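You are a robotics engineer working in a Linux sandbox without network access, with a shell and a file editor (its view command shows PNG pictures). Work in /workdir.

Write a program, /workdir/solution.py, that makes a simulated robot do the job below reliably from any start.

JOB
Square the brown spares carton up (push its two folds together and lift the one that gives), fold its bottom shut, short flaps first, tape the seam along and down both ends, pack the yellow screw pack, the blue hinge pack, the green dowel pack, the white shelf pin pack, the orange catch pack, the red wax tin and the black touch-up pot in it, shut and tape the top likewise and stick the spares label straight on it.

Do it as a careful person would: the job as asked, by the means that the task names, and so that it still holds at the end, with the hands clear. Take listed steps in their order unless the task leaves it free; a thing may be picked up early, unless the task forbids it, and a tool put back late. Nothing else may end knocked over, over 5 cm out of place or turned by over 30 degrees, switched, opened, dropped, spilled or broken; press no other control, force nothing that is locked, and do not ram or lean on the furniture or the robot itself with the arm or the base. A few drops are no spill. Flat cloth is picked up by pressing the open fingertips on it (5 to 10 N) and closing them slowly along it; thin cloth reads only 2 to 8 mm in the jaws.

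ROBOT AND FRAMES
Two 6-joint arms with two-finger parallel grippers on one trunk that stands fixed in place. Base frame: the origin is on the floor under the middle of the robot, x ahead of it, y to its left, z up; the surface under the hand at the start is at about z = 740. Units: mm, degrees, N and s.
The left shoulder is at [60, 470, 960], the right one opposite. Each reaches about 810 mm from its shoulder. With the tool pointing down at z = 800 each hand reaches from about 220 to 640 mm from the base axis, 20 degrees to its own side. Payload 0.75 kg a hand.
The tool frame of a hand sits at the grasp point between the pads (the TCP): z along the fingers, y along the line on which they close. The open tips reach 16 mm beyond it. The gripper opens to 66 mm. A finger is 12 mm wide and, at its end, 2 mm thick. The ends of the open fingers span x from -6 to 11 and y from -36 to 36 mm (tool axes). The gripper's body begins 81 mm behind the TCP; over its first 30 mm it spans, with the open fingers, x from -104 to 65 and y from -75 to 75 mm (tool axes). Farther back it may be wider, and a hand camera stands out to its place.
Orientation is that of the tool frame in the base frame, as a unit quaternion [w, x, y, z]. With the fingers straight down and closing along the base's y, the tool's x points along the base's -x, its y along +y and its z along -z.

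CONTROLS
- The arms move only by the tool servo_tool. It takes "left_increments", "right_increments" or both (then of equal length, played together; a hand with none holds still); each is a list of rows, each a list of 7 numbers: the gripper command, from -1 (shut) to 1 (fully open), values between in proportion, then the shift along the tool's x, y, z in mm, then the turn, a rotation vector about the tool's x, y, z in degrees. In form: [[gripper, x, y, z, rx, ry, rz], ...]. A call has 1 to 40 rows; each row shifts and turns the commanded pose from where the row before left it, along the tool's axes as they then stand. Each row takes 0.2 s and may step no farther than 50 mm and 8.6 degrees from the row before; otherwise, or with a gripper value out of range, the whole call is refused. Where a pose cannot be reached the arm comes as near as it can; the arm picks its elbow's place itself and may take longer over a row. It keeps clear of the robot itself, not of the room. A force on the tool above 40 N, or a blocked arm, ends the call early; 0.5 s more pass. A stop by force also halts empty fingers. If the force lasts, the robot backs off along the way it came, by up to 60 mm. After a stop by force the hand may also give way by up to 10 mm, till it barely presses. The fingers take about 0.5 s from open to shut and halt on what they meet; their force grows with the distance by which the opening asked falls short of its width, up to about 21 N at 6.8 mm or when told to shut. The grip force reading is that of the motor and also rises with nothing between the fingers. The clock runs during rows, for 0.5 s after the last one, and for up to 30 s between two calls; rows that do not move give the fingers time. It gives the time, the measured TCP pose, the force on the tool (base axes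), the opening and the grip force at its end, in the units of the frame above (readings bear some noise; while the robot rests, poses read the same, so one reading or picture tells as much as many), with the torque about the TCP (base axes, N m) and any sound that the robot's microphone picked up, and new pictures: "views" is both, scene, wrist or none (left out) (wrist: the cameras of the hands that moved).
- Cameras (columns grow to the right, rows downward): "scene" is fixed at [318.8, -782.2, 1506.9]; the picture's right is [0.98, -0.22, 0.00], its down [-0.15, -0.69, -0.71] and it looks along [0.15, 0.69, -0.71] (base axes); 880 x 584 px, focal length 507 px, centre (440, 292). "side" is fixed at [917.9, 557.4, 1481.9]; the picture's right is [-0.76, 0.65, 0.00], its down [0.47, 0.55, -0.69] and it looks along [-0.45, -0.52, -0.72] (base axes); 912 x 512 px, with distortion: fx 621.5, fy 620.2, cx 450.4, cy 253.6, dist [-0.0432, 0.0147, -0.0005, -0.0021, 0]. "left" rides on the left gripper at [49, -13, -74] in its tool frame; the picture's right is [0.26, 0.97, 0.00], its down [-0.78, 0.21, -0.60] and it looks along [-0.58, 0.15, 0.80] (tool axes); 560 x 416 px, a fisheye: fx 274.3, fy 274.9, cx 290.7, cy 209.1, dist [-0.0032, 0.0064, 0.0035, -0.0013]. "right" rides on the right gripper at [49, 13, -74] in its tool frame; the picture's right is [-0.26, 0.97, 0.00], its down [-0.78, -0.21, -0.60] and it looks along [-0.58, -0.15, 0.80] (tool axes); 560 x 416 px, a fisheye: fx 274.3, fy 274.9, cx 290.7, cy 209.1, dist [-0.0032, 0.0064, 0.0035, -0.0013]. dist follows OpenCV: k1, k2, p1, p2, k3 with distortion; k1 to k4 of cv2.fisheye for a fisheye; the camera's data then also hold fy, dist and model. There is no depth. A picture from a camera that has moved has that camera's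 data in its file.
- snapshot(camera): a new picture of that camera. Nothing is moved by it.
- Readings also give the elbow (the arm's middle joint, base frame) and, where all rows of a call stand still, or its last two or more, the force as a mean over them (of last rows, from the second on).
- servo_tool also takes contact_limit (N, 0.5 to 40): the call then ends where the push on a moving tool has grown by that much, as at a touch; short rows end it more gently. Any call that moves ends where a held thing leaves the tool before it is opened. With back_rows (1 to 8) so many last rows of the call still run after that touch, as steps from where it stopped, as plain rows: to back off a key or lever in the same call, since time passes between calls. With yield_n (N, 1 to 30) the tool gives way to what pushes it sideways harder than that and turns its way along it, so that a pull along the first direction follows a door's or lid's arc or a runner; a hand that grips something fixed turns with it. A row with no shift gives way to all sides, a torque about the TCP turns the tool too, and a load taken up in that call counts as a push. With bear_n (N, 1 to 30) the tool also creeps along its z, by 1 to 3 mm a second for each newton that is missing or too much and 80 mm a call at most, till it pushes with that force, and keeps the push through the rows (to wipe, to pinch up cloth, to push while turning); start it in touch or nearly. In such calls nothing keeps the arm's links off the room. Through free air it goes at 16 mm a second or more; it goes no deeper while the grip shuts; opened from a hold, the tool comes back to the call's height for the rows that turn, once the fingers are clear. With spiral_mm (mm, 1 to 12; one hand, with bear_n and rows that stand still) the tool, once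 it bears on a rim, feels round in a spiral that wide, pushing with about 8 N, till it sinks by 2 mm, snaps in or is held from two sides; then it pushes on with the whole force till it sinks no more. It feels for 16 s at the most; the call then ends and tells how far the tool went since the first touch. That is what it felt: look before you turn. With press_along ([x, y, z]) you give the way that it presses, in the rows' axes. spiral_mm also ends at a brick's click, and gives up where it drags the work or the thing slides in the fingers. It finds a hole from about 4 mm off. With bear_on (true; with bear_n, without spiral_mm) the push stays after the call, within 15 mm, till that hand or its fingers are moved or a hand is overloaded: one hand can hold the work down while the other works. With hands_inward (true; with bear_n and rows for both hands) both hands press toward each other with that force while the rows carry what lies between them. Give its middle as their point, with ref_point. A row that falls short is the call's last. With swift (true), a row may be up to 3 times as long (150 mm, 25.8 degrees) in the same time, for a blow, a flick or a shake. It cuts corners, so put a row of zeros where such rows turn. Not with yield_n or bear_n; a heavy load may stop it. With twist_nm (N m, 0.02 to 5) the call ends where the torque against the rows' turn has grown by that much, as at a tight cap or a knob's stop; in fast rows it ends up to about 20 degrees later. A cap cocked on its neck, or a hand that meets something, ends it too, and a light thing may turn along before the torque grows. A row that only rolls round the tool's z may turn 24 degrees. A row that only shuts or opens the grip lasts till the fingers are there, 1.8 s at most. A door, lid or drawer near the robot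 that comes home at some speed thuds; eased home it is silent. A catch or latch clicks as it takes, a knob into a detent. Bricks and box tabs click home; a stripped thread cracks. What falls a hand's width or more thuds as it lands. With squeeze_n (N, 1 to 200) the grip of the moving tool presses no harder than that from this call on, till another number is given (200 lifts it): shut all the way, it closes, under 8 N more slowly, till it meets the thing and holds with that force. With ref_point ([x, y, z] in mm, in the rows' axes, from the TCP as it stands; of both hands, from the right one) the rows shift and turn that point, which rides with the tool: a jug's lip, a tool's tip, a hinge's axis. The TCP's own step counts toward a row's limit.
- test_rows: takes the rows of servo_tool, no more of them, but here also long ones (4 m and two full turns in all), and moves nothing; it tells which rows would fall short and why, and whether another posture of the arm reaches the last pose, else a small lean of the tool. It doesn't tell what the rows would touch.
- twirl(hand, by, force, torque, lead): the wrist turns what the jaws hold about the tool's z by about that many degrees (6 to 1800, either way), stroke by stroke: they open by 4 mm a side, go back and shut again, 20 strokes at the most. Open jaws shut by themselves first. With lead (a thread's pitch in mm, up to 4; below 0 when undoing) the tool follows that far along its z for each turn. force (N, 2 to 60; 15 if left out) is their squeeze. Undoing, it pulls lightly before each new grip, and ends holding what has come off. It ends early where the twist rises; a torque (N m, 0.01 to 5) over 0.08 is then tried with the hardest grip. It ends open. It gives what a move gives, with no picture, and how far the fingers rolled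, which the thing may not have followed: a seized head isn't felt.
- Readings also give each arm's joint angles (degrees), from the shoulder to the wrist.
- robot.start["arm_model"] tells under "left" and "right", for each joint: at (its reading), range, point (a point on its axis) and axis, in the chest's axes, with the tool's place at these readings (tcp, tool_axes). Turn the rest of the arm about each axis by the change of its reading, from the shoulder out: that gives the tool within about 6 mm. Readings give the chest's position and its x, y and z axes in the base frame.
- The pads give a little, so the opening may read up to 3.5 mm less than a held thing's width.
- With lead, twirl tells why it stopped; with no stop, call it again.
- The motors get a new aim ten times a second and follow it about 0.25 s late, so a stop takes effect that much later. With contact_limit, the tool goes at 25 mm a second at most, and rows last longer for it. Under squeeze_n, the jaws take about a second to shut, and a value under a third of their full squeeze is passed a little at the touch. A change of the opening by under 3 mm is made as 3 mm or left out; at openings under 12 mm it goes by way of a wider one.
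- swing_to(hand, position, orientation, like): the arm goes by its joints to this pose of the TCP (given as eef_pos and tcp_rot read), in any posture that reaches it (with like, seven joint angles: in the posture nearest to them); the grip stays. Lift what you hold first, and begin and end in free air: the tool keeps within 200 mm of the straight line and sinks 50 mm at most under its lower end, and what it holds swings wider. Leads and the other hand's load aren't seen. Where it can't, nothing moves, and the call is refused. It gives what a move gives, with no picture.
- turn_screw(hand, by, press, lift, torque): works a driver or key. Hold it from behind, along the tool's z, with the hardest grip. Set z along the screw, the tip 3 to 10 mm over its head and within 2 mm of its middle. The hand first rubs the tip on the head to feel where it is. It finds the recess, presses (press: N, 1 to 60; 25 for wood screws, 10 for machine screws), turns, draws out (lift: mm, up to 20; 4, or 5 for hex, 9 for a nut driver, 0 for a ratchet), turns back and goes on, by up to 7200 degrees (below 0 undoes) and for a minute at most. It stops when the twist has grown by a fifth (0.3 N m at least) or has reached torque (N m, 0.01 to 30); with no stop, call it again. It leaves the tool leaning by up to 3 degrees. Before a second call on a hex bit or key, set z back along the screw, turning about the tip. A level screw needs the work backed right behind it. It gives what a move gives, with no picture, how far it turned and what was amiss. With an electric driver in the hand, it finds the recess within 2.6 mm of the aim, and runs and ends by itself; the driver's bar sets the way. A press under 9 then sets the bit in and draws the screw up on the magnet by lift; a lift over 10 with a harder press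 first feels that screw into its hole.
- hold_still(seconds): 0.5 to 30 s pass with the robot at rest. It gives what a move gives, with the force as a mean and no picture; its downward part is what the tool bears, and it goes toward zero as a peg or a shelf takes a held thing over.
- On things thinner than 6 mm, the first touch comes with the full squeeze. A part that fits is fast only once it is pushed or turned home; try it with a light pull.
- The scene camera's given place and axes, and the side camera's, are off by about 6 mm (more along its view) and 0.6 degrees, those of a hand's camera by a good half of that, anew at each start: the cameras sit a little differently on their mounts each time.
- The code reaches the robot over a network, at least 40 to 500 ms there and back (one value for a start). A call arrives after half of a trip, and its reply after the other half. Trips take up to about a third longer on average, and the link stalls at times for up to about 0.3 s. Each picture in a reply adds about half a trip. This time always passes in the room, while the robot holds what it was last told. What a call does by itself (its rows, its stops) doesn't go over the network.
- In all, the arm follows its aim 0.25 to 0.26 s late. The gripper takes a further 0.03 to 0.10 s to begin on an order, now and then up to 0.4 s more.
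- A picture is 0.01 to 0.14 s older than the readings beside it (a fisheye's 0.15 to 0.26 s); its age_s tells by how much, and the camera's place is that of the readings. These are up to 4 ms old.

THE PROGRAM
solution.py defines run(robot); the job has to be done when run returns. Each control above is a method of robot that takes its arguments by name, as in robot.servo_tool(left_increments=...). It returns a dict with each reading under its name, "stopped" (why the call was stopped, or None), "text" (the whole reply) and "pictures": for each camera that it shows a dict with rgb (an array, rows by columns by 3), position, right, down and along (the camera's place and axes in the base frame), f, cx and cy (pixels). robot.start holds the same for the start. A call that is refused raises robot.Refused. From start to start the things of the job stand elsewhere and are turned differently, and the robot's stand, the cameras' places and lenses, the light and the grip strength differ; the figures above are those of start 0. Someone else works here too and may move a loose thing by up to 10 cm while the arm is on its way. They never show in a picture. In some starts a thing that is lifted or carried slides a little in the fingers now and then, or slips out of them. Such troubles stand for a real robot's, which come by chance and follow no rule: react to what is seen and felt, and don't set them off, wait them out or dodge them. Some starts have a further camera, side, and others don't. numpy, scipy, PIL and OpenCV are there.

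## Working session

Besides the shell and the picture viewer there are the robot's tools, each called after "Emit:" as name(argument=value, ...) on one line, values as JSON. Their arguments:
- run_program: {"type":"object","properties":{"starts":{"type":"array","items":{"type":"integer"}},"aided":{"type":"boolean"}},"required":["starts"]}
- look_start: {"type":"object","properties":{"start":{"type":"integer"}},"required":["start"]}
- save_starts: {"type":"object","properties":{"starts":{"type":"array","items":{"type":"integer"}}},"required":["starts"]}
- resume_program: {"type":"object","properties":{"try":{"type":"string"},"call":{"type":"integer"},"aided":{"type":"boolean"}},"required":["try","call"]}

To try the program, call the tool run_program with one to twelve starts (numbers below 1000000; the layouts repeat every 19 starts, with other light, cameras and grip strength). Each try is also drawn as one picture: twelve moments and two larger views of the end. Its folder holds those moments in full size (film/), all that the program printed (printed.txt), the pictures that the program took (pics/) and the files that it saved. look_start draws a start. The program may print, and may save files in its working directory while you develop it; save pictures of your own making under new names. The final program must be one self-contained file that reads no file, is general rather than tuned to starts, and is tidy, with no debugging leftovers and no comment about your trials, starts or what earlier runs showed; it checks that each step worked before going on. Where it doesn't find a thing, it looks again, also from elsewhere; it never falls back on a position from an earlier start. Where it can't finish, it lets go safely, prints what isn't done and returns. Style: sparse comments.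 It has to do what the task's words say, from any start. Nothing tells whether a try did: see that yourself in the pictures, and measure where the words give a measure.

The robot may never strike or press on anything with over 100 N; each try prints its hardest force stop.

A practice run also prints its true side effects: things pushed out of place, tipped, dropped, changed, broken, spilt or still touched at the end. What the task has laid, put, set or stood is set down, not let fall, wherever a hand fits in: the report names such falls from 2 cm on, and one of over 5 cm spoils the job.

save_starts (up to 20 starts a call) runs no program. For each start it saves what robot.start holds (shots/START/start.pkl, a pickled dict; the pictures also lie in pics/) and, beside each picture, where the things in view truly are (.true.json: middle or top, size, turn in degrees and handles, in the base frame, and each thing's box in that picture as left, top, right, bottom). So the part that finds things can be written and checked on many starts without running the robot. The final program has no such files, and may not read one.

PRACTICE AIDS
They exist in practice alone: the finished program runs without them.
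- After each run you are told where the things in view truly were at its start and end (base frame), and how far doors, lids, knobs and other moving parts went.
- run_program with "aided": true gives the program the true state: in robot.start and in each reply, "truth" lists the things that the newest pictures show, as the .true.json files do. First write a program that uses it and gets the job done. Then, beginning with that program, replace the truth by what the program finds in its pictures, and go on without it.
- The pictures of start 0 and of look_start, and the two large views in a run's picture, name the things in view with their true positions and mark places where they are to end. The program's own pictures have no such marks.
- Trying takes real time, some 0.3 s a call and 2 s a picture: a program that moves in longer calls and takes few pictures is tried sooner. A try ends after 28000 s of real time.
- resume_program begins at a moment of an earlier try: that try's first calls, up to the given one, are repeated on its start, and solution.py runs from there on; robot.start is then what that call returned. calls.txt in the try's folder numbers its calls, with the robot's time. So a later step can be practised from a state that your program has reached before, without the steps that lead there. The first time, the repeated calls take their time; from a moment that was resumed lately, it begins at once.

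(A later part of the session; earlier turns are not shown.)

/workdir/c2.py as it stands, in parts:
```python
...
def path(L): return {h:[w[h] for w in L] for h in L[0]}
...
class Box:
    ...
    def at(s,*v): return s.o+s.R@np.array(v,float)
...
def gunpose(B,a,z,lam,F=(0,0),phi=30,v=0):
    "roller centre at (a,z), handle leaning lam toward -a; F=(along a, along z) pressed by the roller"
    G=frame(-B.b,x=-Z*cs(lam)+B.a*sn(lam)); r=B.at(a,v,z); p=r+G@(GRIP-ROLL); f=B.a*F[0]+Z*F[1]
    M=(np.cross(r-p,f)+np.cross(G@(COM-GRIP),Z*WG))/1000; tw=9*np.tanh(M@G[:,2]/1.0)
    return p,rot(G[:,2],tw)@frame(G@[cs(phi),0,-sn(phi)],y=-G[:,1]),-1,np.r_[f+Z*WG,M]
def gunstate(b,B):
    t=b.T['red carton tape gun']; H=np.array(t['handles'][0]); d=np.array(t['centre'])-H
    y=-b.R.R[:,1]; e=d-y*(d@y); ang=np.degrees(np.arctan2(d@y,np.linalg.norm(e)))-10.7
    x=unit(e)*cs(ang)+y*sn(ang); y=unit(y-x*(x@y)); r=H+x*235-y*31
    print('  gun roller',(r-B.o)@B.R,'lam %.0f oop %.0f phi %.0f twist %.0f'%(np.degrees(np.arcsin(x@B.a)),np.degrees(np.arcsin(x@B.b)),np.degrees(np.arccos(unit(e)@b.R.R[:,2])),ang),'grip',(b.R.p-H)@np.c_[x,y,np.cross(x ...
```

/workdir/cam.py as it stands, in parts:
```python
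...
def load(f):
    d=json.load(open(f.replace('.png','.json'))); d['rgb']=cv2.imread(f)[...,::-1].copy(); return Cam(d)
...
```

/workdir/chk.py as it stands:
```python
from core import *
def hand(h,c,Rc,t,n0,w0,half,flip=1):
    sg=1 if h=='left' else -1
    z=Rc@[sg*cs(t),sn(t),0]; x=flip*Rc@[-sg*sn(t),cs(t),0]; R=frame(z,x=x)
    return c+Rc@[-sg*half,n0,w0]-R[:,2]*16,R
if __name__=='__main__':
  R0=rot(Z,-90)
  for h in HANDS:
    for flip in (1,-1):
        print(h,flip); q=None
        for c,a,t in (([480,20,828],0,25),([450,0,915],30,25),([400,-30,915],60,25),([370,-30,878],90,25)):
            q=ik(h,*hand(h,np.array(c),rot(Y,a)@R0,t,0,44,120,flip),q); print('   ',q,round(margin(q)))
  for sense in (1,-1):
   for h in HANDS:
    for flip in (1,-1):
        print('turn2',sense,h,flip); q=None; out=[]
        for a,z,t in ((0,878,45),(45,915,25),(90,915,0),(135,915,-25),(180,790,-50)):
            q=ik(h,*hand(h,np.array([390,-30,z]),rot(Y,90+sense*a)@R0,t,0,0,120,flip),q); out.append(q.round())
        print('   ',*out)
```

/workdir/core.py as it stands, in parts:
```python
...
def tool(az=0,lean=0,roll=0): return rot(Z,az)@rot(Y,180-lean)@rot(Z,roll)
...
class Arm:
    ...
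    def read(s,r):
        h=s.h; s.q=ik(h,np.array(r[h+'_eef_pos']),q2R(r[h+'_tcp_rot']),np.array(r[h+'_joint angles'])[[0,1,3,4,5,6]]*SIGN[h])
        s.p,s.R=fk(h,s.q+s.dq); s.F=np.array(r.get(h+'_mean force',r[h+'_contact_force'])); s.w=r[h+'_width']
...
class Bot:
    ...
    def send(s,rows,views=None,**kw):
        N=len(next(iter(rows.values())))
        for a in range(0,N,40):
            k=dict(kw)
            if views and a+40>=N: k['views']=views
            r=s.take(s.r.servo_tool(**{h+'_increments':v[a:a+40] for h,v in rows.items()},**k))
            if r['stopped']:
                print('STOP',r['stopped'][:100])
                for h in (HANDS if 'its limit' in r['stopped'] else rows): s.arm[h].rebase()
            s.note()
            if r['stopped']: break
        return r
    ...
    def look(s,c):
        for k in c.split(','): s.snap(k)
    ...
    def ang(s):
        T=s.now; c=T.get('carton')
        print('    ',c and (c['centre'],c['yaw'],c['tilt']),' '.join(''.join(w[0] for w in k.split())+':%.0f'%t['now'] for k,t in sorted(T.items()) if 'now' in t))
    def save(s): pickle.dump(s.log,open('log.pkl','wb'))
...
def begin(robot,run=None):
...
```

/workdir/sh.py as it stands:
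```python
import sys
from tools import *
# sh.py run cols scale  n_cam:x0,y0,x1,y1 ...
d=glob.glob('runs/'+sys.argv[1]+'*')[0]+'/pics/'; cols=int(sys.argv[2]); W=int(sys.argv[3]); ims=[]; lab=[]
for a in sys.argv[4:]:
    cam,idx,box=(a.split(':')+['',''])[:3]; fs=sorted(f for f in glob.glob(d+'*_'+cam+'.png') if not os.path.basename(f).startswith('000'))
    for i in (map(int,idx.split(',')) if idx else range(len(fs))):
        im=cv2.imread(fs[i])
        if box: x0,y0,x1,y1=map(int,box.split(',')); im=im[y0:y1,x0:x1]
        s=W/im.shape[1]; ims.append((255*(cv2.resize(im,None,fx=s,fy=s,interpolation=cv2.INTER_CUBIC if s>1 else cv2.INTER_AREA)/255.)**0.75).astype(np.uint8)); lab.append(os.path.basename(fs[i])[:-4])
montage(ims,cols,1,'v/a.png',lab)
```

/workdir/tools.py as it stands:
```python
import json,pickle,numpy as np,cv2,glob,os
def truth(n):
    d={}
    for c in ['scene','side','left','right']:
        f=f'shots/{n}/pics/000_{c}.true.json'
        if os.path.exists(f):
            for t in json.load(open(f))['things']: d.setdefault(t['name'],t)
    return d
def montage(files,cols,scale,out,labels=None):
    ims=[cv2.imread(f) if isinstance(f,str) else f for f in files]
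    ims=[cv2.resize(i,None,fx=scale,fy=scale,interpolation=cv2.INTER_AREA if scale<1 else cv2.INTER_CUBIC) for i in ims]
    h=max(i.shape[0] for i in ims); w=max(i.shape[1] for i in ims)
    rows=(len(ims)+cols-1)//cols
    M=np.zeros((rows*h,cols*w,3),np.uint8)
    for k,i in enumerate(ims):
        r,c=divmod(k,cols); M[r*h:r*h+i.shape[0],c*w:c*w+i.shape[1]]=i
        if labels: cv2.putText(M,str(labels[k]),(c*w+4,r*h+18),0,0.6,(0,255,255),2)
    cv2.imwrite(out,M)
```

View /workdir/v/a.png

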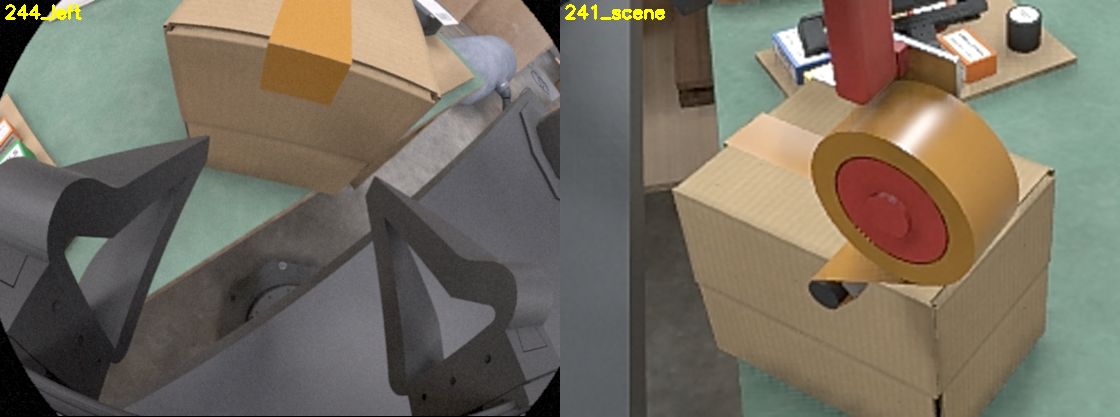

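```bash
cd /workdir
cat > solution.py <<'E'
import sys; sys.path.insert(0,'/workdir')
from core import *
from c2 import *
def run(robot):
    b=begin(robot,'035')
    B=Box([377,-99,926.5],-44)
    def go(*a,views='scene',step=4,phi=40,**k): b.go(right=gunpose(B,*a,phi=phi,**k),step=step,turn=3,hold=2,views=views); gunstate(b,B)
    go(-75,14,5,(-1,-9),phi=43)
    RL=tool(-80,45)
    def L(z,F=0): return (B.at(20,62,z)-RL@[0,0,16],RL,-1,-Z*F)
    b.go(left=[(B.at(-60,200,120),RL,-1),L(60)],hold=1); b.go(left=[L(3),L(3,12)],step=8,hold=2)
    go(-110,14,0,(-2.5,-8)); go(-135,14,0,(-2.5,-2)); go(-175,14,0,(-2.5,0)); go(-180,0,0,(-2.5,-.5));go(-178,-15,0,(-2.2,-1));go(-172,-30,0,(-2,-1.5)); go(-165,-42,0,(-1.5,-2))
    b.look('side'); b.ang(); b.save()
E
```

```text
(no output)
```

Emit:
resume_program(try="runs/035_start0", call=174, aided=true)

```text
start 0: the program ran to its end; ended at 472 s after 11 calls; force stops 0; side effects: sp gun is still touched; sp carton back bottom is still touched; picture: runs/040_start0/film.png
truly, at the start (base frame, mm): brown spares carton middle [405.0, 20.0, 742.0], turned -95.0 degrees; yellow screw pack middle [386.0, 237.0, 766.0], turned -67.0 degrees; brown spares carton inside top [361.0, 23.0, 828.0], turned -95.0 degrees; blue hinge pack middle [354.0, 331.0, 762.0], turned -74.0 degrees; green dowel pack middle [462.0, 262.0, 769.0], turned -76.0 degrees; white shelf pin pack middle [430.0, 357.0, 764.0], turned -65.0 degrees; orange catch pack middle [538.0, 287.0, 763.0], turned -69.0 degrees; red wax tin middle [511.0, 384.0, 761.0], turned -71.0 degrees; black touch-up pot middle [612.0, 317.0, 769.0], turned -71.0 degrees; spares label middle [436.0, -502.0, 824.0], turned -90.0 degrees; brown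 spares carton back bottom flap middle [297.0, -141.0, 752.0], turned to 0.0 degrees (shut 90.0, open 0.0); brown spares carton back wall middle [390.0, -150.0, 752.0], turned to 178.0 degrees (shut 90.0, open 0.0); brown spares carton front bottom flap middle [312.0, 28.0, 742.0], turned to 0.0 degrees (shut 90.0, open 0.0); brown spares carton right bottom flap middle [297.0, -177.0, 745.0], turned to -0.0 degrees (shut 90.0, open 0.0); brown spares carton left bottom flap middle [319.0, 62.0, 749.0], turned to 0.0 degrees (shut 90.0, open 0.0); brown spares carton right wall middle [387.0, -185.0, 745.0], turned to 2.0 degrees (shut 90.0, open 0.0)
truly, at the end (base frame, mm): brown spares carton middle [317.0, -162.0, 876.0], turned -44.0 degrees; yellow screw pack middle [386.0, 238.0, 766.0], turned -68.0 degrees; brown spares carton inside top [377.0, -99.0, 921.0], turned -44.0 degrees; blue hinge pack middle [354.0, 331.0, 762.0], turned -75.0 degrees; green dowel pack middle [462.0, 262.0, 769.0], turned -77.0 degrees; white shelf pin pack middle [430.0, 357.0, 764.0], turned -66.0 degrees; orange catch pack middle [538.0, 287.0, 763.0], turned -70.0 degrees; red wax tin middle [511.0, 384.0, 761.0], turned -72.0 degrees; black touch-up pot middle [612.0, 317.0, 769.0], turned -72.0 degrees; spares label middle [436.0, -502.0, 824.0], turned -90.0 degrees; brown spares carton back bottom flap middle [408.0, -68.0, 927.0], turned to 90.3 degrees (shut 90.0, open 0.0); brown spares carton back wall middle [438.0, -37.0, 876.0], turned to 90.3 degrees (shut 90.0, open 0.0); brown spares carton right bottom flap middle [434.0, -154.0, 923.0], turned to 90.0 degrees (shut 90.0, open 0.0); brown spares carton front bottom flap middle [347.0, -131.0, 927.0], turned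 to 90.2 degrees (shut 90.0, open 0.0); brown spares carton left bottom flap middle [321.0, -45.0, 923.0], turned to 90.0 degrees (shut 90.0, open 0.0); red carton tape gun middle [279.0, -9.0, 1022.0], turned -178.0 degrees
truly, parts that move: brown spares carton back bottom flap turns from 90 (shut) to 0 (open) degrees: 0 at the start, 0 to 90.3 on the way, 90.3 at the end; brown spares carton back wall turns from 90 (shut) to 0 (open) degrees: 178 at the start, 90.3 to 178 on the way, 90.3 at the end; brown spares carton front bottom flap turns from 90 (shut) to 0 (open) degrees: 0 at the start, 0 to 90.3 on the way, 90.2 at the end; brown spares carton right bottom flap turns from 90 (shut) to 0 (open) degrees: -0 at the start, -0 to 90.1 on the way, 90 at the end; brown spares carton left bottom flap turns from 90 (shut) to 0 (open) degrees: 0 at the start, 0 to 90 on the way, 90 at the end; brown spares carton right wall turns from 90 (shut) to 0 (open) degrees: 2 at the start, 2 to 2 on the way, 2 at the end; brown spares carton left wall turns from 90 (shut) to 0 (open) degrees: 89.7 at the start, 89.7 to 89.7 on the way, 89.7 at the end
  gun roller [-84.9   7.6  14.1] lam 4 oop 1 phi 42 twist -0 grip [-19.3   0.4  -5.5] w 21.9 F [-3.4  9.9  9.8] ['rip']
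  gun roller [-143.2  -21.6    7. ] lam -5 oop -5 phi 44 twist -1 grip [-19.2  -0.5  -4.7] w 21.8 F [  2.6 -12.7 -14.1] ['rip']
  gun roller [-174.4  -17.2   19.6] lam -7 oop -4 phi 44 twist -1 grip [-19.1  -0.8  -4.4] w 21.8 F [  5.1 -12.1 -13.2] []
  gun roller [-216.3  -12.1   25.7] lam -7 oop -3 phi 44 twist -1 grip [-18.4  -0.6  -4.3] w 21.8 F [  6.5 -13.2 -14.7] ['snap']
  gun roller [-221.2  -13.3    8.9] lam -7 oop -4 phi 44 twist -1 grip [-19.3  -0.7  -3.6] w 21.8 F [-4.4 13.   4.5] []
  gun roller [-216.5  -11.5   -8. ] lam -7 oop -4 phi 44 twist -1 grip [-18.8  -0.6  -3.5] w 21.8 F [-5.1 14.1  3.5] []
  gun roller [-207.   -15.3  -26.1] lam -5 oop -4 phi 44 twist -0 grip [-19.3   0.4  -3.4] w 21.8 F [-6.2 13.9  3.2] []
  gun roller [-192.5  -13.6  -40.8] lam -4 oop -4 phi 44 twist -1 grip [-18.6  -0.4  -3.5] w 21.8 F [-6.3 13.8  2. ] []
     ([317.0, -162.0, 876.0], -44.0, 90) bbf:90 bw:90 fbf:90 lbf:90 rbf:90
```

```bash
cd /workdir; python sh.py 040 3 330 scene:2,3,4,5,6,7:250,170,410,330
```

```text
(no output)
```

View /workdir/v/a.png

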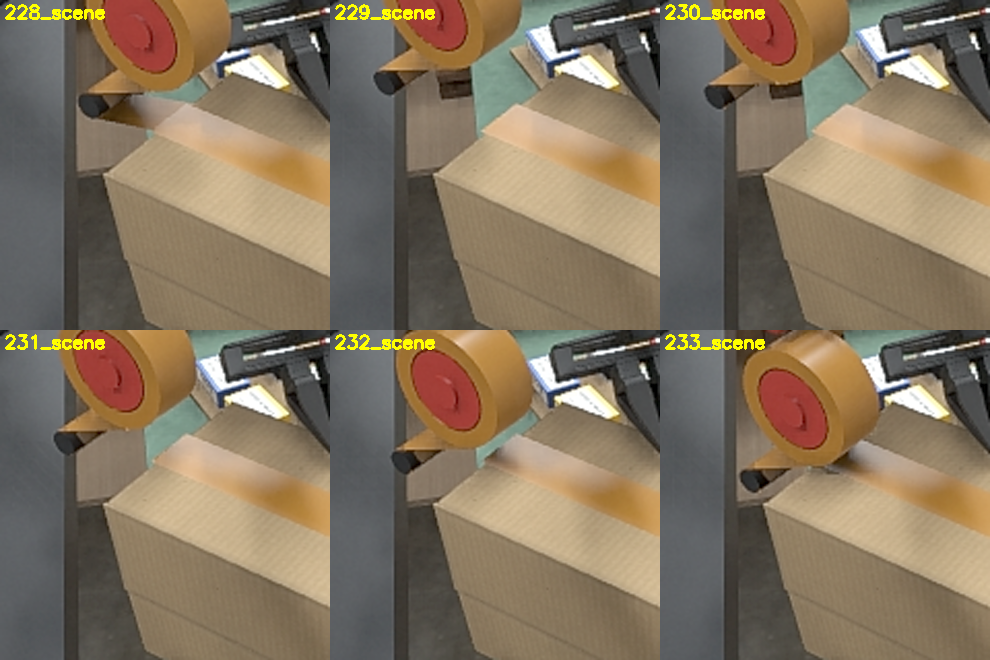

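```bash
cd /workdir; mkdir -p old; mv an*.py chk.py dev.py old/ 2>/dev/null; cp core.py c2.py old/
cat > p1_arm.py <<'E'
import cv2
import numpy as np
from scipy.optimize import least_squares
from scipy.spatial.transform import Rotation

X, Y, Z = np.eye(3)
HANDS = ('left', 'right')
SIDE = {'left': -1, 'right': 1}
TABLE = 740.0


class Stuck(Exception):
    """A step could not be done."""


def sn(a):
    return np.sin(np.radians(a))


def cs(a):
    return np.cos(np.radians(a))


def vec(*v):
    return np.array(v, float)


def norm(v):
    return float(np.linalg.norm(v))


def unit(v):
    return np.asarray(v, float) / norm(v)


def wrap(a, period=360):
    return (a + period / 2) % period - period / 2


def heading(v):
    return float(np.degrees(np.arctan2(v[1], v[0])))


def rot(axis, a):
    x, y, z = axis
    K = np.array([[0, -z, y], [z, 0, -x], [-y, x, 0]])
    return np.eye(3) + sn(a) * K + (1 - cs(a)) * K @ K


def spin(v):
    return Rotation.from_rotvec(v, degrees=True).as_matrix()


def turn_between(A, B):
    return Rotation.from_matrix(A.T @ B).as_rotvec(degrees=True)


def frame(z, x=None, y=None):
    z = unit(z)
    x = np.cross(y, z) if x is None else x - z * (x @ z)
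    return np.column_stack([unit(x), np.cross(z, unit(x)), z])


def tool(azimuth=0, lean=0, roll=0):
    """Fingers down, tipped by lean toward the azimuth."""
    return rot(Z, azimuth) @ rot(Y, 180 - lean) @ rot(Z, roll)


def tip_at(p, R, y=0):
    return p - R @ vec(0, y, 16)


# ---------------------------------------------------------------- arms

SHOULDER = {'left': vec(60, 470, 960), 'right': vec(60, -470, 960)}
JOINT_SIGN = {'left': vec(-1, 1, 1, -1, 1, -1), 'right': np.ones(6)}
LOW, HIGH = vec(-175, -104, 19, -175, -105, -175), vec(175, 70, 178, 175, 126, 175)
UPPER, FORE, HAND, KINK = 305.86, 300.0, 199.7, 11.23
GIVE = vec(0.78, 0.27, 0.24, 0.9, 0.8, 1.5)  # degrees a joint yields per N m
DRAG = vec(0.2, 0.48, 0.42, 0.05, 0.05, 0.35)  # degrees it trails by friction
SAG = vec(0, 0.155, 0.24, 0.3, 0.3, 0)


def chain(h, q):
    A, upper, fore = rot(Z, q[0]), q[1] + KINK, q[1] + q[2]
    elbow = SHOULDER[h] + UPPER * A @ vec(sn(upper), 0, cs(upper))
    B = A @ rot(Y, fore)
    wrist = elbow + FORE * B[:, 2]
    C = B @ rot(Z, q[3])
    D = C @ rot(Y, q[4])
    axes = np.array([Z, A[:, 1], A[:, 1], B[:, 2], C[:, 1], D[:, 2]])
    points = np.array([SHOULDER[h], SHOULDER[h], elbow, wrist, wrist, wrist])
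    return wrist + HAND * D[:, 2], D @ rot(Z, q[5]), axes, points


def fk(h, q):
    return chain(h, q)[:2]


def ik(h, p, R, near=None):
    w = p - HAND * R[:, 2] - SHOULDER[h]
    c = (w @ w - UPPER ** 2 - FORE ** 2) / (2 * UPPER * FORE)
    e = np.arccos(np.clip(c, -1, 1))
    upper = np.arctan2(np.hypot(*w[:2]), w[2]) - np.arctan2(FORE * np.sin(e), UPPER + FORE * np.cos(e))
    M = (rot(Z, heading(w)) @ rot(Y, np.degrees(upper + e))).T @ R
    q = vec(heading(w), np.degrees(upper) - KINK, np.degrees(e) + KINK,
            heading(M[:, 2]), np.degrees(np.arccos(np.clip(M[2, 2], -1, 1))), heading((-M[2, 0], M[2, 1])))
    if near is None:
        return q
    both = (q, q * vec(1, 1, 1, 1, -1, 1) + vec(0, 0, 0, 180, 0, 180))
    return min((near + wrap(k - near) for k in both), key=lambda k: np.abs(k - near).sum())


def margin(q):
    return min((q - LOW).min(), (HIGH - q).min())


def torques(h, q, wrench):
    p, _, axes, points = chain(h, q)
    return np.cross(axes, p - points) @ wrench[:3] / 1000 + axes @ wrench[3:]


def own_weight(h, q):
    hand = np.r_[-8 * Z, np.cross(fk(h, q)[1] @ vec(-0.015, 0, -0.11), -8 * Z)]
    fore = 1.05 * sn(q[1] + q[2])
    return torques(h, q, hand) + vec(0, 3.2 * sn(q[1] + KINK) + fore, fore, 0, 0, 0)


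class Arm:
    """Joint readings plus offset are the true angles; commands allow for give, friction and sag."""

    def __init__(self, h):
        self.h, self.offset, self.grip = h, np.zeros(6), 1.0

    def read(self, reply):
        h = self.h
        R = Rotation.from_quat(np.roll(reply[h + '_tcp_rot'], -1)).as_matrix()
        near = np.delete(reply[h + '_joint angles'], 2) * JOINT_SIGN[h]
        self.q = ik(h, vec(*reply[h + '_eef_pos']), R, near)
        self.p, self.R = fk(h, self.q + self.offset)
        self.width = reply[h + '_width']

    def rebase(self, q):
        self.goal, self.loaded, self.sent = q.copy(), q.copy(), q.copy()
        self.load, self.way, self.trim = np.zeros((3, 6))

    @property
    def aim(self):
        return fk(self.h, self.goal + self.offset)

    @property
    def miss(self):
        return self.p - self.aim[0]

    def row(self, q, load):
        loaded = q + GIVE * torques(self.h, q + self.offset, load)
        self.way = np.clip(self.way + (loaded - self.loaded) / 0.15, -1, 1)
        self.trim = self.trim * np.exp(-np.abs(q - self.goal).max() / 15)
        send = loaded + DRAG * self.way - SAG * own_weight(self.h, q) + self.trim
        (pa, Ra), (pb, Rb) = fk(self.h, self.sent), fk(self.h, send)
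        self.goal, self.loaded, self.sent, self.load = q, loaded, send, load
        return np.r_[self.grip, Ra.T @ (pb - pa), turn_between(Ra, Rb)].tolist()

    def plan(self, p=None, R=None, grip=None, force=None):
        """Returns the way to a waypoint as a function of 0..1, and its length in mm, degrees and N."""
        (p0, R0), q0, f0 = self.aim, self.goal + self.offset, self.load
        p, R = p0 if p is None else vec(*p), R0 if R is None else R
        f = f0 if force is None else np.r_[force, np.zeros(6 - len(force))]
        self.grip = self.grip if grip is None else grip
        turn, roll = turn_between(R0, R), ik(self.h, p, R)[5] - q0[5]
        wide = norm(turn) > 60 or abs(roll) > 120
        tilt = np.cross(R0[:, 2], R[:, 2]) + 1e-9
        angle = np.degrees(np.arctan2(norm(tilt), R0[:, 2] @ R[:, 2]))

        def at(s):
            Rs = rot(unit(tilt), angle * s) @ R0 if wide else R0 @ spin(turn * s)
            q = ik(self.h, p0 + (p - p0) * s, Rs, self.goal + self.offset)
            if wide:
                q[5] = q0[5] + roll * s
            if margin(q) < 0 or np.abs(q - self.offset - self.goal).max() > 30:
                raise Stuck(f'the {self.h} hand cannot reach {np.round(p)}')
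            return q - self.offset, f0 + (f - f0) * s
        return at, (norm(p - p0), angle + abs(roll) * 1.2 if wide else norm(turn), norm(f - f0))


class Body:
    def __init__(self, robot):
        self.robot, self.heard = robot, []
        self.arm = {h: Arm(h) for h in HANDS}
        self.left, self.right = self.arm['left'], self.arm['right']
        self.take(robot.start)
        for arm in self.arm.values():
            arm.rebase(arm.q)

    def take(self, reply):
        self.reply = reply
        self.heard += (reply.get('heard') or '').split(', ')
        for arm in self.arm.values():
            arm.read(reply)
        return reply

    def resync(self, h):
        """Makes the commanded pose known again by sending the arm to where it stands."""
        arm = self.arm[h]
        q = arm.q.copy()
        p, R = fk(h, q)
        self.take(self.robot.swing_to(hand=h, position=p.tolist(), like=np.insert(q * JOINT_SIGN[h], 2, 0).tolist(),
                                      orientation=np.roll(Rotation.from_matrix(R).as_quat(), 1).tolist()))
        arm.rebase(q)

    def send(self, rows, **options):
        for i in range(0, len(next(iter(rows.values()))), 40):
            reply = self.take(self.robot.servo_tool(**{h + '_increments': r[i:i + 40] for h, r in rows.items()}, **options))
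            if reply['stopped']:
                for arm in self.arm.values():
                    if arm.h in rows or 'its limit' in reply['stopped']:
                        arm.rebase(arm.q)
                raise Stuck(reply['stopped'])

    def go(self, *ways, step=30, turn=6, hold=1, settle=0, tol=1.2, **options):
        """Each way maps hands to (position, orientation, grip, force exerted); what is left out stays."""
        rows = {h: [] for way in ways for h in way}
        saved = {h: dict(vars(self.arm[h])) for h in rows}
        try:
            for way in ways:
                plans = {h: self.arm[h].plan(*way.get(h, ())) for h in rows}
                n = int(np.ceil(max(1, *(max(d / step, a / turn, f / 3) for _, (d, a, f) in plans.values()))))
                for h, (at, _) in plans.items():
                    rows[h] += [self.arm[h].row(*at((i + 1) / n)) for i in range(n)]
        except Stuck:
            for h in rows:
                vars(self.arm[h]).update(saved[h])
            raise
        self.send({h: r + self.still(h, hold) for h, r in rows.items()}, **options)
        for _ in range(settle):
            off = [self.arm[h] for h in rows if norm(self.arm[h].miss) > tol]
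            if not off:
                break
            for arm in off:
                arm.trim = np.clip(arm.trim + arm.goal - arm.q, -2.5, 2.5)
            self.send({arm.h: [arm.row(arm.goal, arm.load)] + self.still(arm.h, 1) for arm in off})

    def still(self, h, n):
        return [[float(self.arm[h].grip), 0, 0, 0, 0, 0, 0]] * n

    def move(self, h, *waypoints, **options):
        self.go(*({h: w} for w in waypoints), **options)

    def jaws(self, hands, grip, **options):
        self.go({h: (None, None, grip) for h in hands}, hold=3, **options)

    def shifted(self, h, d):
        return self.arm[h].aim[0] + d,

    def wait(self, seconds):
        self.take(self.robot.hold_still(seconds=seconds))
E
cat > p3_job.py <<'E'
# ---------------------------------------------------------------- the carton

LONG, WIDE, FLAP, CARD = 122.0, 87.0, 87.0, 3.5  # half sizes between mid-planes, flap length, thickness
RIM = {'bottom': TABLE + 186.5, 'top': TABLE + 104.5}  # height of the long flaps' creases
WORK = vec(482, 45, -90)  # where the carton is squared up
STAND = vec(365, 0, -90)
TAPING = vec(362, -122, -30)
PACKING = vec(385, 35, -70)
NO_FORCE = np.zeros(3)


class Place:
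    """Level axes: a along the carton toward the right hand's end, b across it."""

    def __init__(self, pose, z):
        self.pose, self.o, self.R = vec(*pose[:3]), vec(pose[0], pose[1], z), rot(Z, pose[2])
        self.a, self.b, self.yaw = self.R[:, 0], self.R[:, 1], pose[2]

    def at(self, *v):
        return self.o + self.R @ vec(*v)


def steps(a, b, size):
    return np.linspace(a, b, int(np.ceil(norm(np.subtract(b, a)) / size)) + 1)[1:]


def facing(h, p, lean, roll=0):
    return tool(heading(p - SHOULDER[h]), lean, roll)


REST = {'left': (vec(330, 330, 1060), tool(-30, 10), 1, NO_FORCE), 'right': (vec(300, -400, 1060), tool(15, 10), 1, NO_FORCE)}


def rest(bot, hands=HANDS):
    bot.go({h: (np.r_[bot.arm[h].aim[0][:2], max(bot.arm[h].aim[0][2], 1040)], None, None, NO_FORCE) for h in hands},
           {h: REST[h] for h in hands})


def drag_flat(bot, C):
    """Slides the flat carton to the work place with a fingertip of each hand."""
    def press(pose, z, force=0):
        P = Place(pose, TABLE)
        R = {h: tool(pose[2] + 90 + 25 * SIDE[h], 15) for h in HANDS}
        return {h: (tip_at(P.at(s, -20, z), R[h]), R[h], -1, -Z * force) for h, s in zip(HANDS, (-40, 210))}
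    bot.go(press(C.pose, 150), press(C.pose, 35), settle=1)
    bot.go(press(C.pose, 12), press(C.pose, 12, 7), step=6)
    bot.go(*(press(p, 12, 7) for p in steps(C.pose, WORK, 8)), step=8, turn=2)
    bot.go(press(WORK, 14), press(WORK, 70), step=12)


def square_up(bot, C):
    """The left hand pins the lower flap's ledge; the right pushes the far fold in and lifts it."""
    RL = frame(-Z * cs(46) + C.b * sn(46), x=-C.a)

    def ledge(v, z, force=0):
        return tip_at(C.at(20, v, z), RL, -2), RL, -1, -Z * force

    def fork(s, z, lean):
        R = frame(-Z * cs(lean) - C.a * sn(lean), x=-C.b)
        return tip_at(C.at(s, -30, z), R, -33), R, 1

    def arc(t):
        return fork(120 + 160 * cs(t) + CARD * sn(t), CARD + 160 * sn(t) - CARD * cs(t), min(14 + 0.6 * t, 50 + 0.1 * t))
    bot.go({'left': ledge(-146, 60), 'right': fork(299, 70, 14)})
    bot.go({'left': ledge(-144, 10), 'right': fork(299, 3, 14)}, step=12, settle=3)
    bot.move('left', ledge(-132, 10), ledge(-124, 3), ledge(-124, 3, 12), step=3)
    C.o += C.b * 9
    bot.move('right', fork(284, 3, 14), fork(282, 20, 16), *map(arc, steps(8, 40, 8)), step=4)
    bot.move('right', *map(arc, steps(40, 138, 8)), step=8)
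    bot.wait(15)
    bot.move('right', *map(arc, steps(138, 62, 8)), step=10)
    bot.go({'left': (bot.left.aim[0] + vec(-10, 0, 25), None, None, NO_FORCE), 'right': bot.shifted('right', vec(0, -30, 30))},
           {'left': (vec(290, C.o[1], 860),), 'right': bot.shifted('right', vec(0, -50, 110))}, {'left': (vec(280, C.o[1] + 10, 990),)})


def stand_up(bot, C, shear):
    """Takes the lying tube by its two short bottom flaps and stands it with them up."""
    def pinch(c, yaw, pitch, depth=15, grip=-1, slant=0):
        Rc = rot(Z, yaw) @ rot(X, -pitch)
        R = frame(Rc @ vec(0, cs(15), -sn(15)), y=-Rc[:, 0])
        return {h: (c + Rc @ vec(SIDE[h] * LONG + slant, depth - 133.5, 30), R, grip) for h in HANDS}
    c, slant = C.at(0, 0, 88.5), 117 * cs(shear)
    out = pinch(c, C.yaw, 0, -26, 1, slant)
    bot.go({h: (p + vec(-10, -40 * SIDE[h], 140), R, 1) for h, (p, R, _) in out.items()})
    bot.go(out, settle=1)
    bot.go(pinch(c, C.yaw, 0, 15, 1, slant), step=10)
    bot.jaws(HANDS, -1)
    if min(arm.width for arm in bot.arm.values()) < 1.2:
        raise Stuck('a short flap was missed')
    keys = np.array([[*c, C.yaw, 0], [*c + 25 * Z, C.yaw, 0], [c[0] - 15, c[1] / 2, 915, -90, 30],
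                     [410, 0, 917, -90, 60], [*STAND[:2], 900, -90, 90], [*STAND[:2], 876, -90, 90]])
    way = [k for a, b in zip(keys, keys[1:]) for k in steps(a, b, 10)]
    bot.go(pinch(c, C.yaw, 0), *(pinch(k[:3], *k[3:]) for k in way), step=12, turn=4, hold=2)
    bot.jaws(HANDS, 0)
    bot.go(pinch(keys[-1, :3], -90, 90, -35, 0), step=12)


def fold_short(bot, B, most):
    """Bends both short flaps past flat, so that they stay nearly shut."""
    def push(t, out=0, up=0, bent=0):
        way = {}
        for h in HANDS:
            o = B.a * SIDE[h]
            along, face = Z * cs(t) - o * sn(t), o * cs(t) + Z * sn(t)
            R = frame(-Z * cs(20) - o * sn(20), x=-o)
            p = B.o + o * (LONG + out) + Z * (up - 4) + 66 * along + 1.7 * face
            way[h] = (tip_at(p - R[:, 0] * 6 * cs(min(t, 90)), R), R, 0.6, -face * 3.5 * bent)
        return way
    bot.go(push(0, 25, 65))
    bot.go(push(0, 16), settle=1)
    bot.go(*(push(t, bent=min(1, t / 25)) for t in np.r_[0, steps(0, most, 10)]), step=10)
    bot.wait(15)
    bot.go(*(push(t) for t in steps(most, 50, 12)), push(45, up=75), step=15)


def carry(bot, B, pose, weight):
    """Lifts the carton by its two long flaps and sets it down at another pose."""
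    def pinch(pose, up=0, grip=-1, force=0):
        P, way = Place(pose, B.o[2]), {}
        for h, lean in zip(HANDS, (30, 10)):
            R = frame(-Z * cs(lean) - P.a * SIDE[h] * sn(lean), x=P.a * SIDE[h])
            way[h] = (P.at(SIDE[h] * 55, -SIDE[h] * WIDE, 74 + up), R, grip, Z * force / 2)
        return way
    bot.go(pinch(B.pose, 65, 0.5))
    bot.go(pinch(B.pose, 0, 0.5), step=12, settle=1)
    bot.jaws(HANDS, -1)
    if min(arm.width for arm in bot.arm.values()) < 1.2:
        raise Stuck('a long flap was missed')
    bot.go(pinch(B.pose, 12, force=weight), *(pinch(p, 12, force=weight) for p in steps(B.pose, pose, 10)), step=10, turn=4)
    bot.go(pinch(pose), step=4, settle=1, tol=2)
    bot.jaws(HANDS, 0)
    bot.go(pinch(pose, 55, 0), step=15)


def fold_long(bot, B):
    """Pushes both long flaps shut, then holds them with the two fingers of the left hand."""
    tools = {'left': tool(B.yaw - 45, 38), 'right': tool(B.yaw + 90, 30)}

    def push(t, out=0, up=0, force=0):
        way = {}
        for h, R in tools.items():
            o = -B.b * SIDE[h]
            along, face = Z * cs(t) - o * sn(t), o * cs(t) + Z * sn(t)
            p = B.o + o * (WIDE + out) + Z * up + 56 * along + (3 + 3 * cs(t)) * face
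            way[h] = (tip_at(p, R), R, -1, -face * force)
        return way
    bot.go(push(0, 25, 70))
    bot.go(push(0, 16), settle=1)
    for a, z in ((0, 30), (30, 55), (55, 78)):
        bot.go(*(push(t, force=6.5 * min(1, t / 20)) for t in steps(a, z, 6)), step=6, settle=2, tol=2.5)
        report(bot, B)
    bot.go(push(84, force=7), push(90, force=11), step=6)
    report(bot, B)
    bot.wait(12)
    bot.left.trim *= 0
    bot.move('left', push(90)['left'], push(70, up=70)['left'], hold_shut(B, 8, 95))
    bot.move('left', hold_shut(B, 8, 66), settle=1)
    bot.move('left', hold_shut(B, 0, 30, 3), hold_shut(B, 0, 4, 10), step=6)
    bot.right.trim *= 0
    bot.go({'right': push(90)['right'], 'left': hold_shut(B, 0, 4, 20)}, {'right': push(90, up=25)['right']},
           {'right': push(90, 50, 110)['right']})


def hold_shut(B, v, z, force=0):
    R = tool(B.yaw - 20, 38)
    return tip_at(B.at(-68, v, z), R), R, 1, -Z * force


# ---------------------------------------------------------------- the tape gun

ROLLER, GUN_MASS_AT, GUN_WEIGHT = vec(235, -31, 0), vec(120, 8, -3), 4.5  # from the middle of the handle
SPLAY = 27  # angle between the fingers and the handle while the gun hangs


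def take_gun(bot, G):
    """Grips the handle from above and lifts it, so that the gun swings nose down in the jaws."""
    def at(x, z, lean, grip=-1, force=0):
        return G.at(x, 0, z), tool(G.yaw, lean, 180), grip, Z * force
    bot.move('right', at(10, 150, 5, 0.7), at(10, 50, 5, 0.7), settle=1)
    bot.move('right', at(10, 0, 5, 0.7), step=10, settle=1)
    bot.jaws(['right'], -1)
    if not 18 < bot.right.width < 27:
        raise Stuck('the tape gun was missed')
    bot.move('right', at(20, 60, 12, force=2), at(45, 140, 12, force=2), at(75, 195, 0, force=2.5), at(85, 245, -2, force=4.5),
             at(80, 290, -SPLAY, force=4.5), step=10, turn=3)
E
cat > devrun.py <<'E'
"dev only: truth eyes, state log for resume"
import pickle,glob,copy,os
np.set_printoptions(precision=1,suppress=True,linewidth=200)
DQ0={'left':vec(0.25,-0.05,-0.07,-1.2,0.2,-2.13)*JOINT_SIGN['left'],'right':vec(1.8,-0.09,0.24,-4.,-1.56,-2.18)}
LOG=[]; T={}; MEM={}
_take=Body.take
def take(self,r):
    if LOG is not None and hasattr(self.left,'goal'): pass
    return _take(self,r)
def truth(bot,cam='scene'):
    r=bot.robot.snapshot(camera=cam)
    now={t['name'].replace('brown spares carton ','').replace('brown spares ',''):t for t in r.get('truth',[])}; T.update(now); return now
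def mark(bot,name):
    truth(bot); LOG.append((bot.reply['t'],name,{h:copy.deepcopy(vars(a)) for h,a in bot.arm.items()},dict(T),copy.deepcopy(MEM))); pickle.dump(LOG,open('log.pkl','wb'))
    print('MARK',name,'t=%.1f'%bot.reply['t'])
def begin(robot,run=None,name=None):
    bot=Body(robot) if not run else None
    if run:
        L=pickle.load(open(glob.glob(f'/workdir/runs/{run}*/log.pkl')[0],'rb')); i=[l[1] for l in L].index(name); LOG.extend(L[:i+1])
        bot=Body.__new__(Body); bot.robot=robot; bot.heard=[]; bot.arm={h:Arm(h) for h in HANDS}; bot.left,bot.right=bot.arm['left'],bot.arm['right']
        for h,a in bot.arm.items(): vars(a).update(L[i][2][h])
        T.update(L[i][3]); MEM.update(L[i][4]); bot.wait(0.5)
    else:
        for h,a in bot.arm.items(): a.offset=DQ0[h]; bot.resync(h)
    return bot
def true_pose(bot,kind):
    truth(bot); c=T['carton']
    if kind=='flat': return Place([*c['centre'][:2],c['yaw']],TABLE)
    yaw=-60+wrap(c['yaw']+60,180); p=T['inside']['top']
    return Place([p[0],p[1],yaw],RIM[kind])
def report(bot,B=None,tag=''):
    now=truth(bot); c=now.get('carton'); R=np.eye(3) if B is None else B.R
    print(tag,'  ',T['inside']['top'],c and (c['yaw'],c['tilt']),' '.join(''.join(w[0] for w in k.split())+':%.0f'%t['now'] for k,t in sorted(now.items()) if 'now' in t),'missL',bot.left.miss@R,'R',bot.right.miss@R,[h for h in bot.heard if h]); bot.heard=[]
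def true_gun(bot):
    truth(bot); t=T['red carton tape gun']; H=t['handles'][0]; return Place([H[0],H[1],t['yaw']],H[2])
def gun_in_hand(bot):
    truth(bot); t=T['red carton tape gun']; H=np.array(t['handles'][0]); d=np.array(t['centre'])-H
    y=-bot.right.R[:,1]; e=d-y*(d@y); ang=np.degrees(np.arctan2(d@y,norm(e)))-10.7
    x=unit(e)*cs(ang)+y*sn(ang); y=unit(y-x*(x@y)); G=np.c_[x,y,np.cross(x,y)]
    return H,G,ang,np.degrees(np.arctan2(-bot.right.R[:,2]@G[:,2],bot.right.R[:,2]@unit(e))),(bot.right.p-H)@G
E
cat > build.py <<'E'
import sys
parts=['p1_arm.py','p3_job.py','devrun.py','exp.py'] if len(sys.argv)<2 else sys.argv[1:]
open('solution.py','w').write('\n\n'.join(open(p).read() for p in parts))
E
cat > exp.py <<'E'
def run(robot):
    bot=begin(robot)
    drag_flat(bot,true_pose(bot,'flat')); report(bot); mark(bot,'dragged')
    square_up(bot,true_pose(bot,'flat')); report(bot); mark(bot,'square')
    stand_up(bot,true_pose(bot,'flat'),T['right wall']['now']); report(bot); mark(bot,'stood')
    fold_short(bot,true_pose(bot,'bottom'),138); report(bot); mark(bot,'short')
    carry(bot,true_pose(bot,'bottom'),TAPING,1.3); report(bot); mark(bot,'carried')
    fold_long(bot,true_pose(bot,'bottom')); report(bot); mark(bot,'long')
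    take_gun(bot,true_gun(bot)); print(gun_in_hand(bot)[2:]); mark(bot,'gun')
E
cat > dry.py <<'E'
"runs exp.py against a kinematic stand-in to catch reach errors"
import pickle,sys,numpy as np
src=open('solution.py').read(); g={}; exec(compile(src,'solution.py','exec'),g)
globals().update({k:v for k,v in g.items() if not k.startswith('__')})
class Fake:
    def __init__(s):
        s.start=pickle.load(open('shots/0/start.pkl','rb')); s.pose={h:[vec(*s.start[h+'_eef_pos']),Rotation.from_quat(np.roll(s.start[h+'_tcp_rot'],-1)).as_matrix()] for h in HANDS}; s.t=0; s.n=0; s.w=3; s.minm={h:(999,) for h in HANDS}
    def rep(s):
        r={'t':s.t,'stopped':None}; s.n+=1
        for h,(p,R) in s.pose.items():
            q=ik(h,p,R); r.update({h+'_eef_pos':p,h+'_tcp_rot':np.roll(Rotation.from_matrix(R).as_quat(),1),h+'_joint angles':np.insert(q*JOINT_SIGN[h],2,0),h+'_width':s.w})
        return r
    def servo_tool(s,**k):
        for h in HANDS:
            for r in k.get(h+'_increments',[]):
                assert norm(r[1:4])<50 and norm(r[4:])<8.6,(h,r)
                p,R=s.pose[h]; s.pose[h]=[p+R@r[1:4],R@spin(r[4:])]; q=ik(h,*s.pose[h]); m=min(margin(q),abs(q[4])-10)
                if m<s.minm[h][0]: s.minm[h]=(round(m),q.round(),p.round())
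        s.t+=0.5+0.2*max(len(k.get(h+'_increments',[])) for h in HANDS); return s.rep()
    def swing_to(s,**k): return s.rep()
    def hold_still(s,seconds): s.t+=seconds; return s.rep()
    def show(s,tag): print(tag,'t%.0f n%d'%(s.t,s.n),s.minm); s.minm={h:(999,) for h in HANDS}
F=Fake(); bot=Body(F); g['report']=lambda *a,**k:None
exec(open(sys.argv[1]).read())
E
cat > d1.py <<'E'
drag_flat(bot,Place([405,20,-95],740)); F.show('drag')
square_up(bot,Place(WORK,740)); F.show('sq')
stand_up(bot,Place(WORK+[9,0,0],740),85); F.show('stand')
fold_short(bot,Place(STAND,RIM['bottom']),138); F.show('short')
carry(bot,Place(STAND,RIM['bottom']),TAPING,1.3); F.show('carry')
fold_long(bot,Place(TAPING,RIM['bottom'])); F.show('long')
F.w=22; take_gun(bot,Place([345,-384,2],778)); F.show('gun')
E
python build.py; python dry.py d1.py
```

```text
drag t14 n5 {'left': (24, array([-46.,  46.,  79.,   8.,  42., -26.]), array([454.,  86., 764.])), 'right': (14, array([ 46.,  27., 117., -16.,  24.,  40.]), array([ 362., -190.,  766.]))}Traceback (most recent call last):
  File "/workdir/dry.py", line 24, in <module>
    exec(open(sys.argv[1]).read())
    ~~~~^^^^^^^^^^^^^^^^^^^^^^^^^^
  File "<string>", line 2, in <module>
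  File "solution.py", line 322, in square_up
    bot.go({'left': ledge(-146, 60), 'right': fork(299, 70, 14)})
    ~~~~~~^^^^^^^^^^^^^^^^^^^^^^^^^^^^^^^^^^^^^^^^^^^^^^^^^^^^^^^
  File "solution.py", line 234, in go
    self.send({h: r + self.still(h, hold) for h, r in rows.items()}, **options)
    ~~~~~~~~~^^^^^^^^^^^^^^^^^^^^^^^^^^^^^^^^^^^^^^^^^^^^^^^^^^^^^^^^^^^^^^^^^^
  File "solution.py", line 213, in send
    reply = self.take(self.robot.servo_tool(**{h + '_increments': r[i:i + 40] for h, r in rows.items()}, **options))
                      ~~~~~~~~~~~~~~~~~~~~~^^^^^^^^^^^^^^^^^^^^^^^^^^^^^^^^^^^^^^^^^^^^^^^^^^^^^^^^^^^^^^^^^^^^^^^^
  File "/workdir/dry.py", line 16, in servo_tool
    assert norm(r[1:4])<50 and norm(r[4:])<8.6,(h,r)
           ^^^^^^^^^^^^^^^^^^^^^^^^^^^^^^^^^^^
AssertionError: ('left', [-1.0, 21.810834235812596, -21.320483997734705, 0.30029798875575975, -3.4464407529219714, -3.5864039404150323, 10.973623975140558])
```

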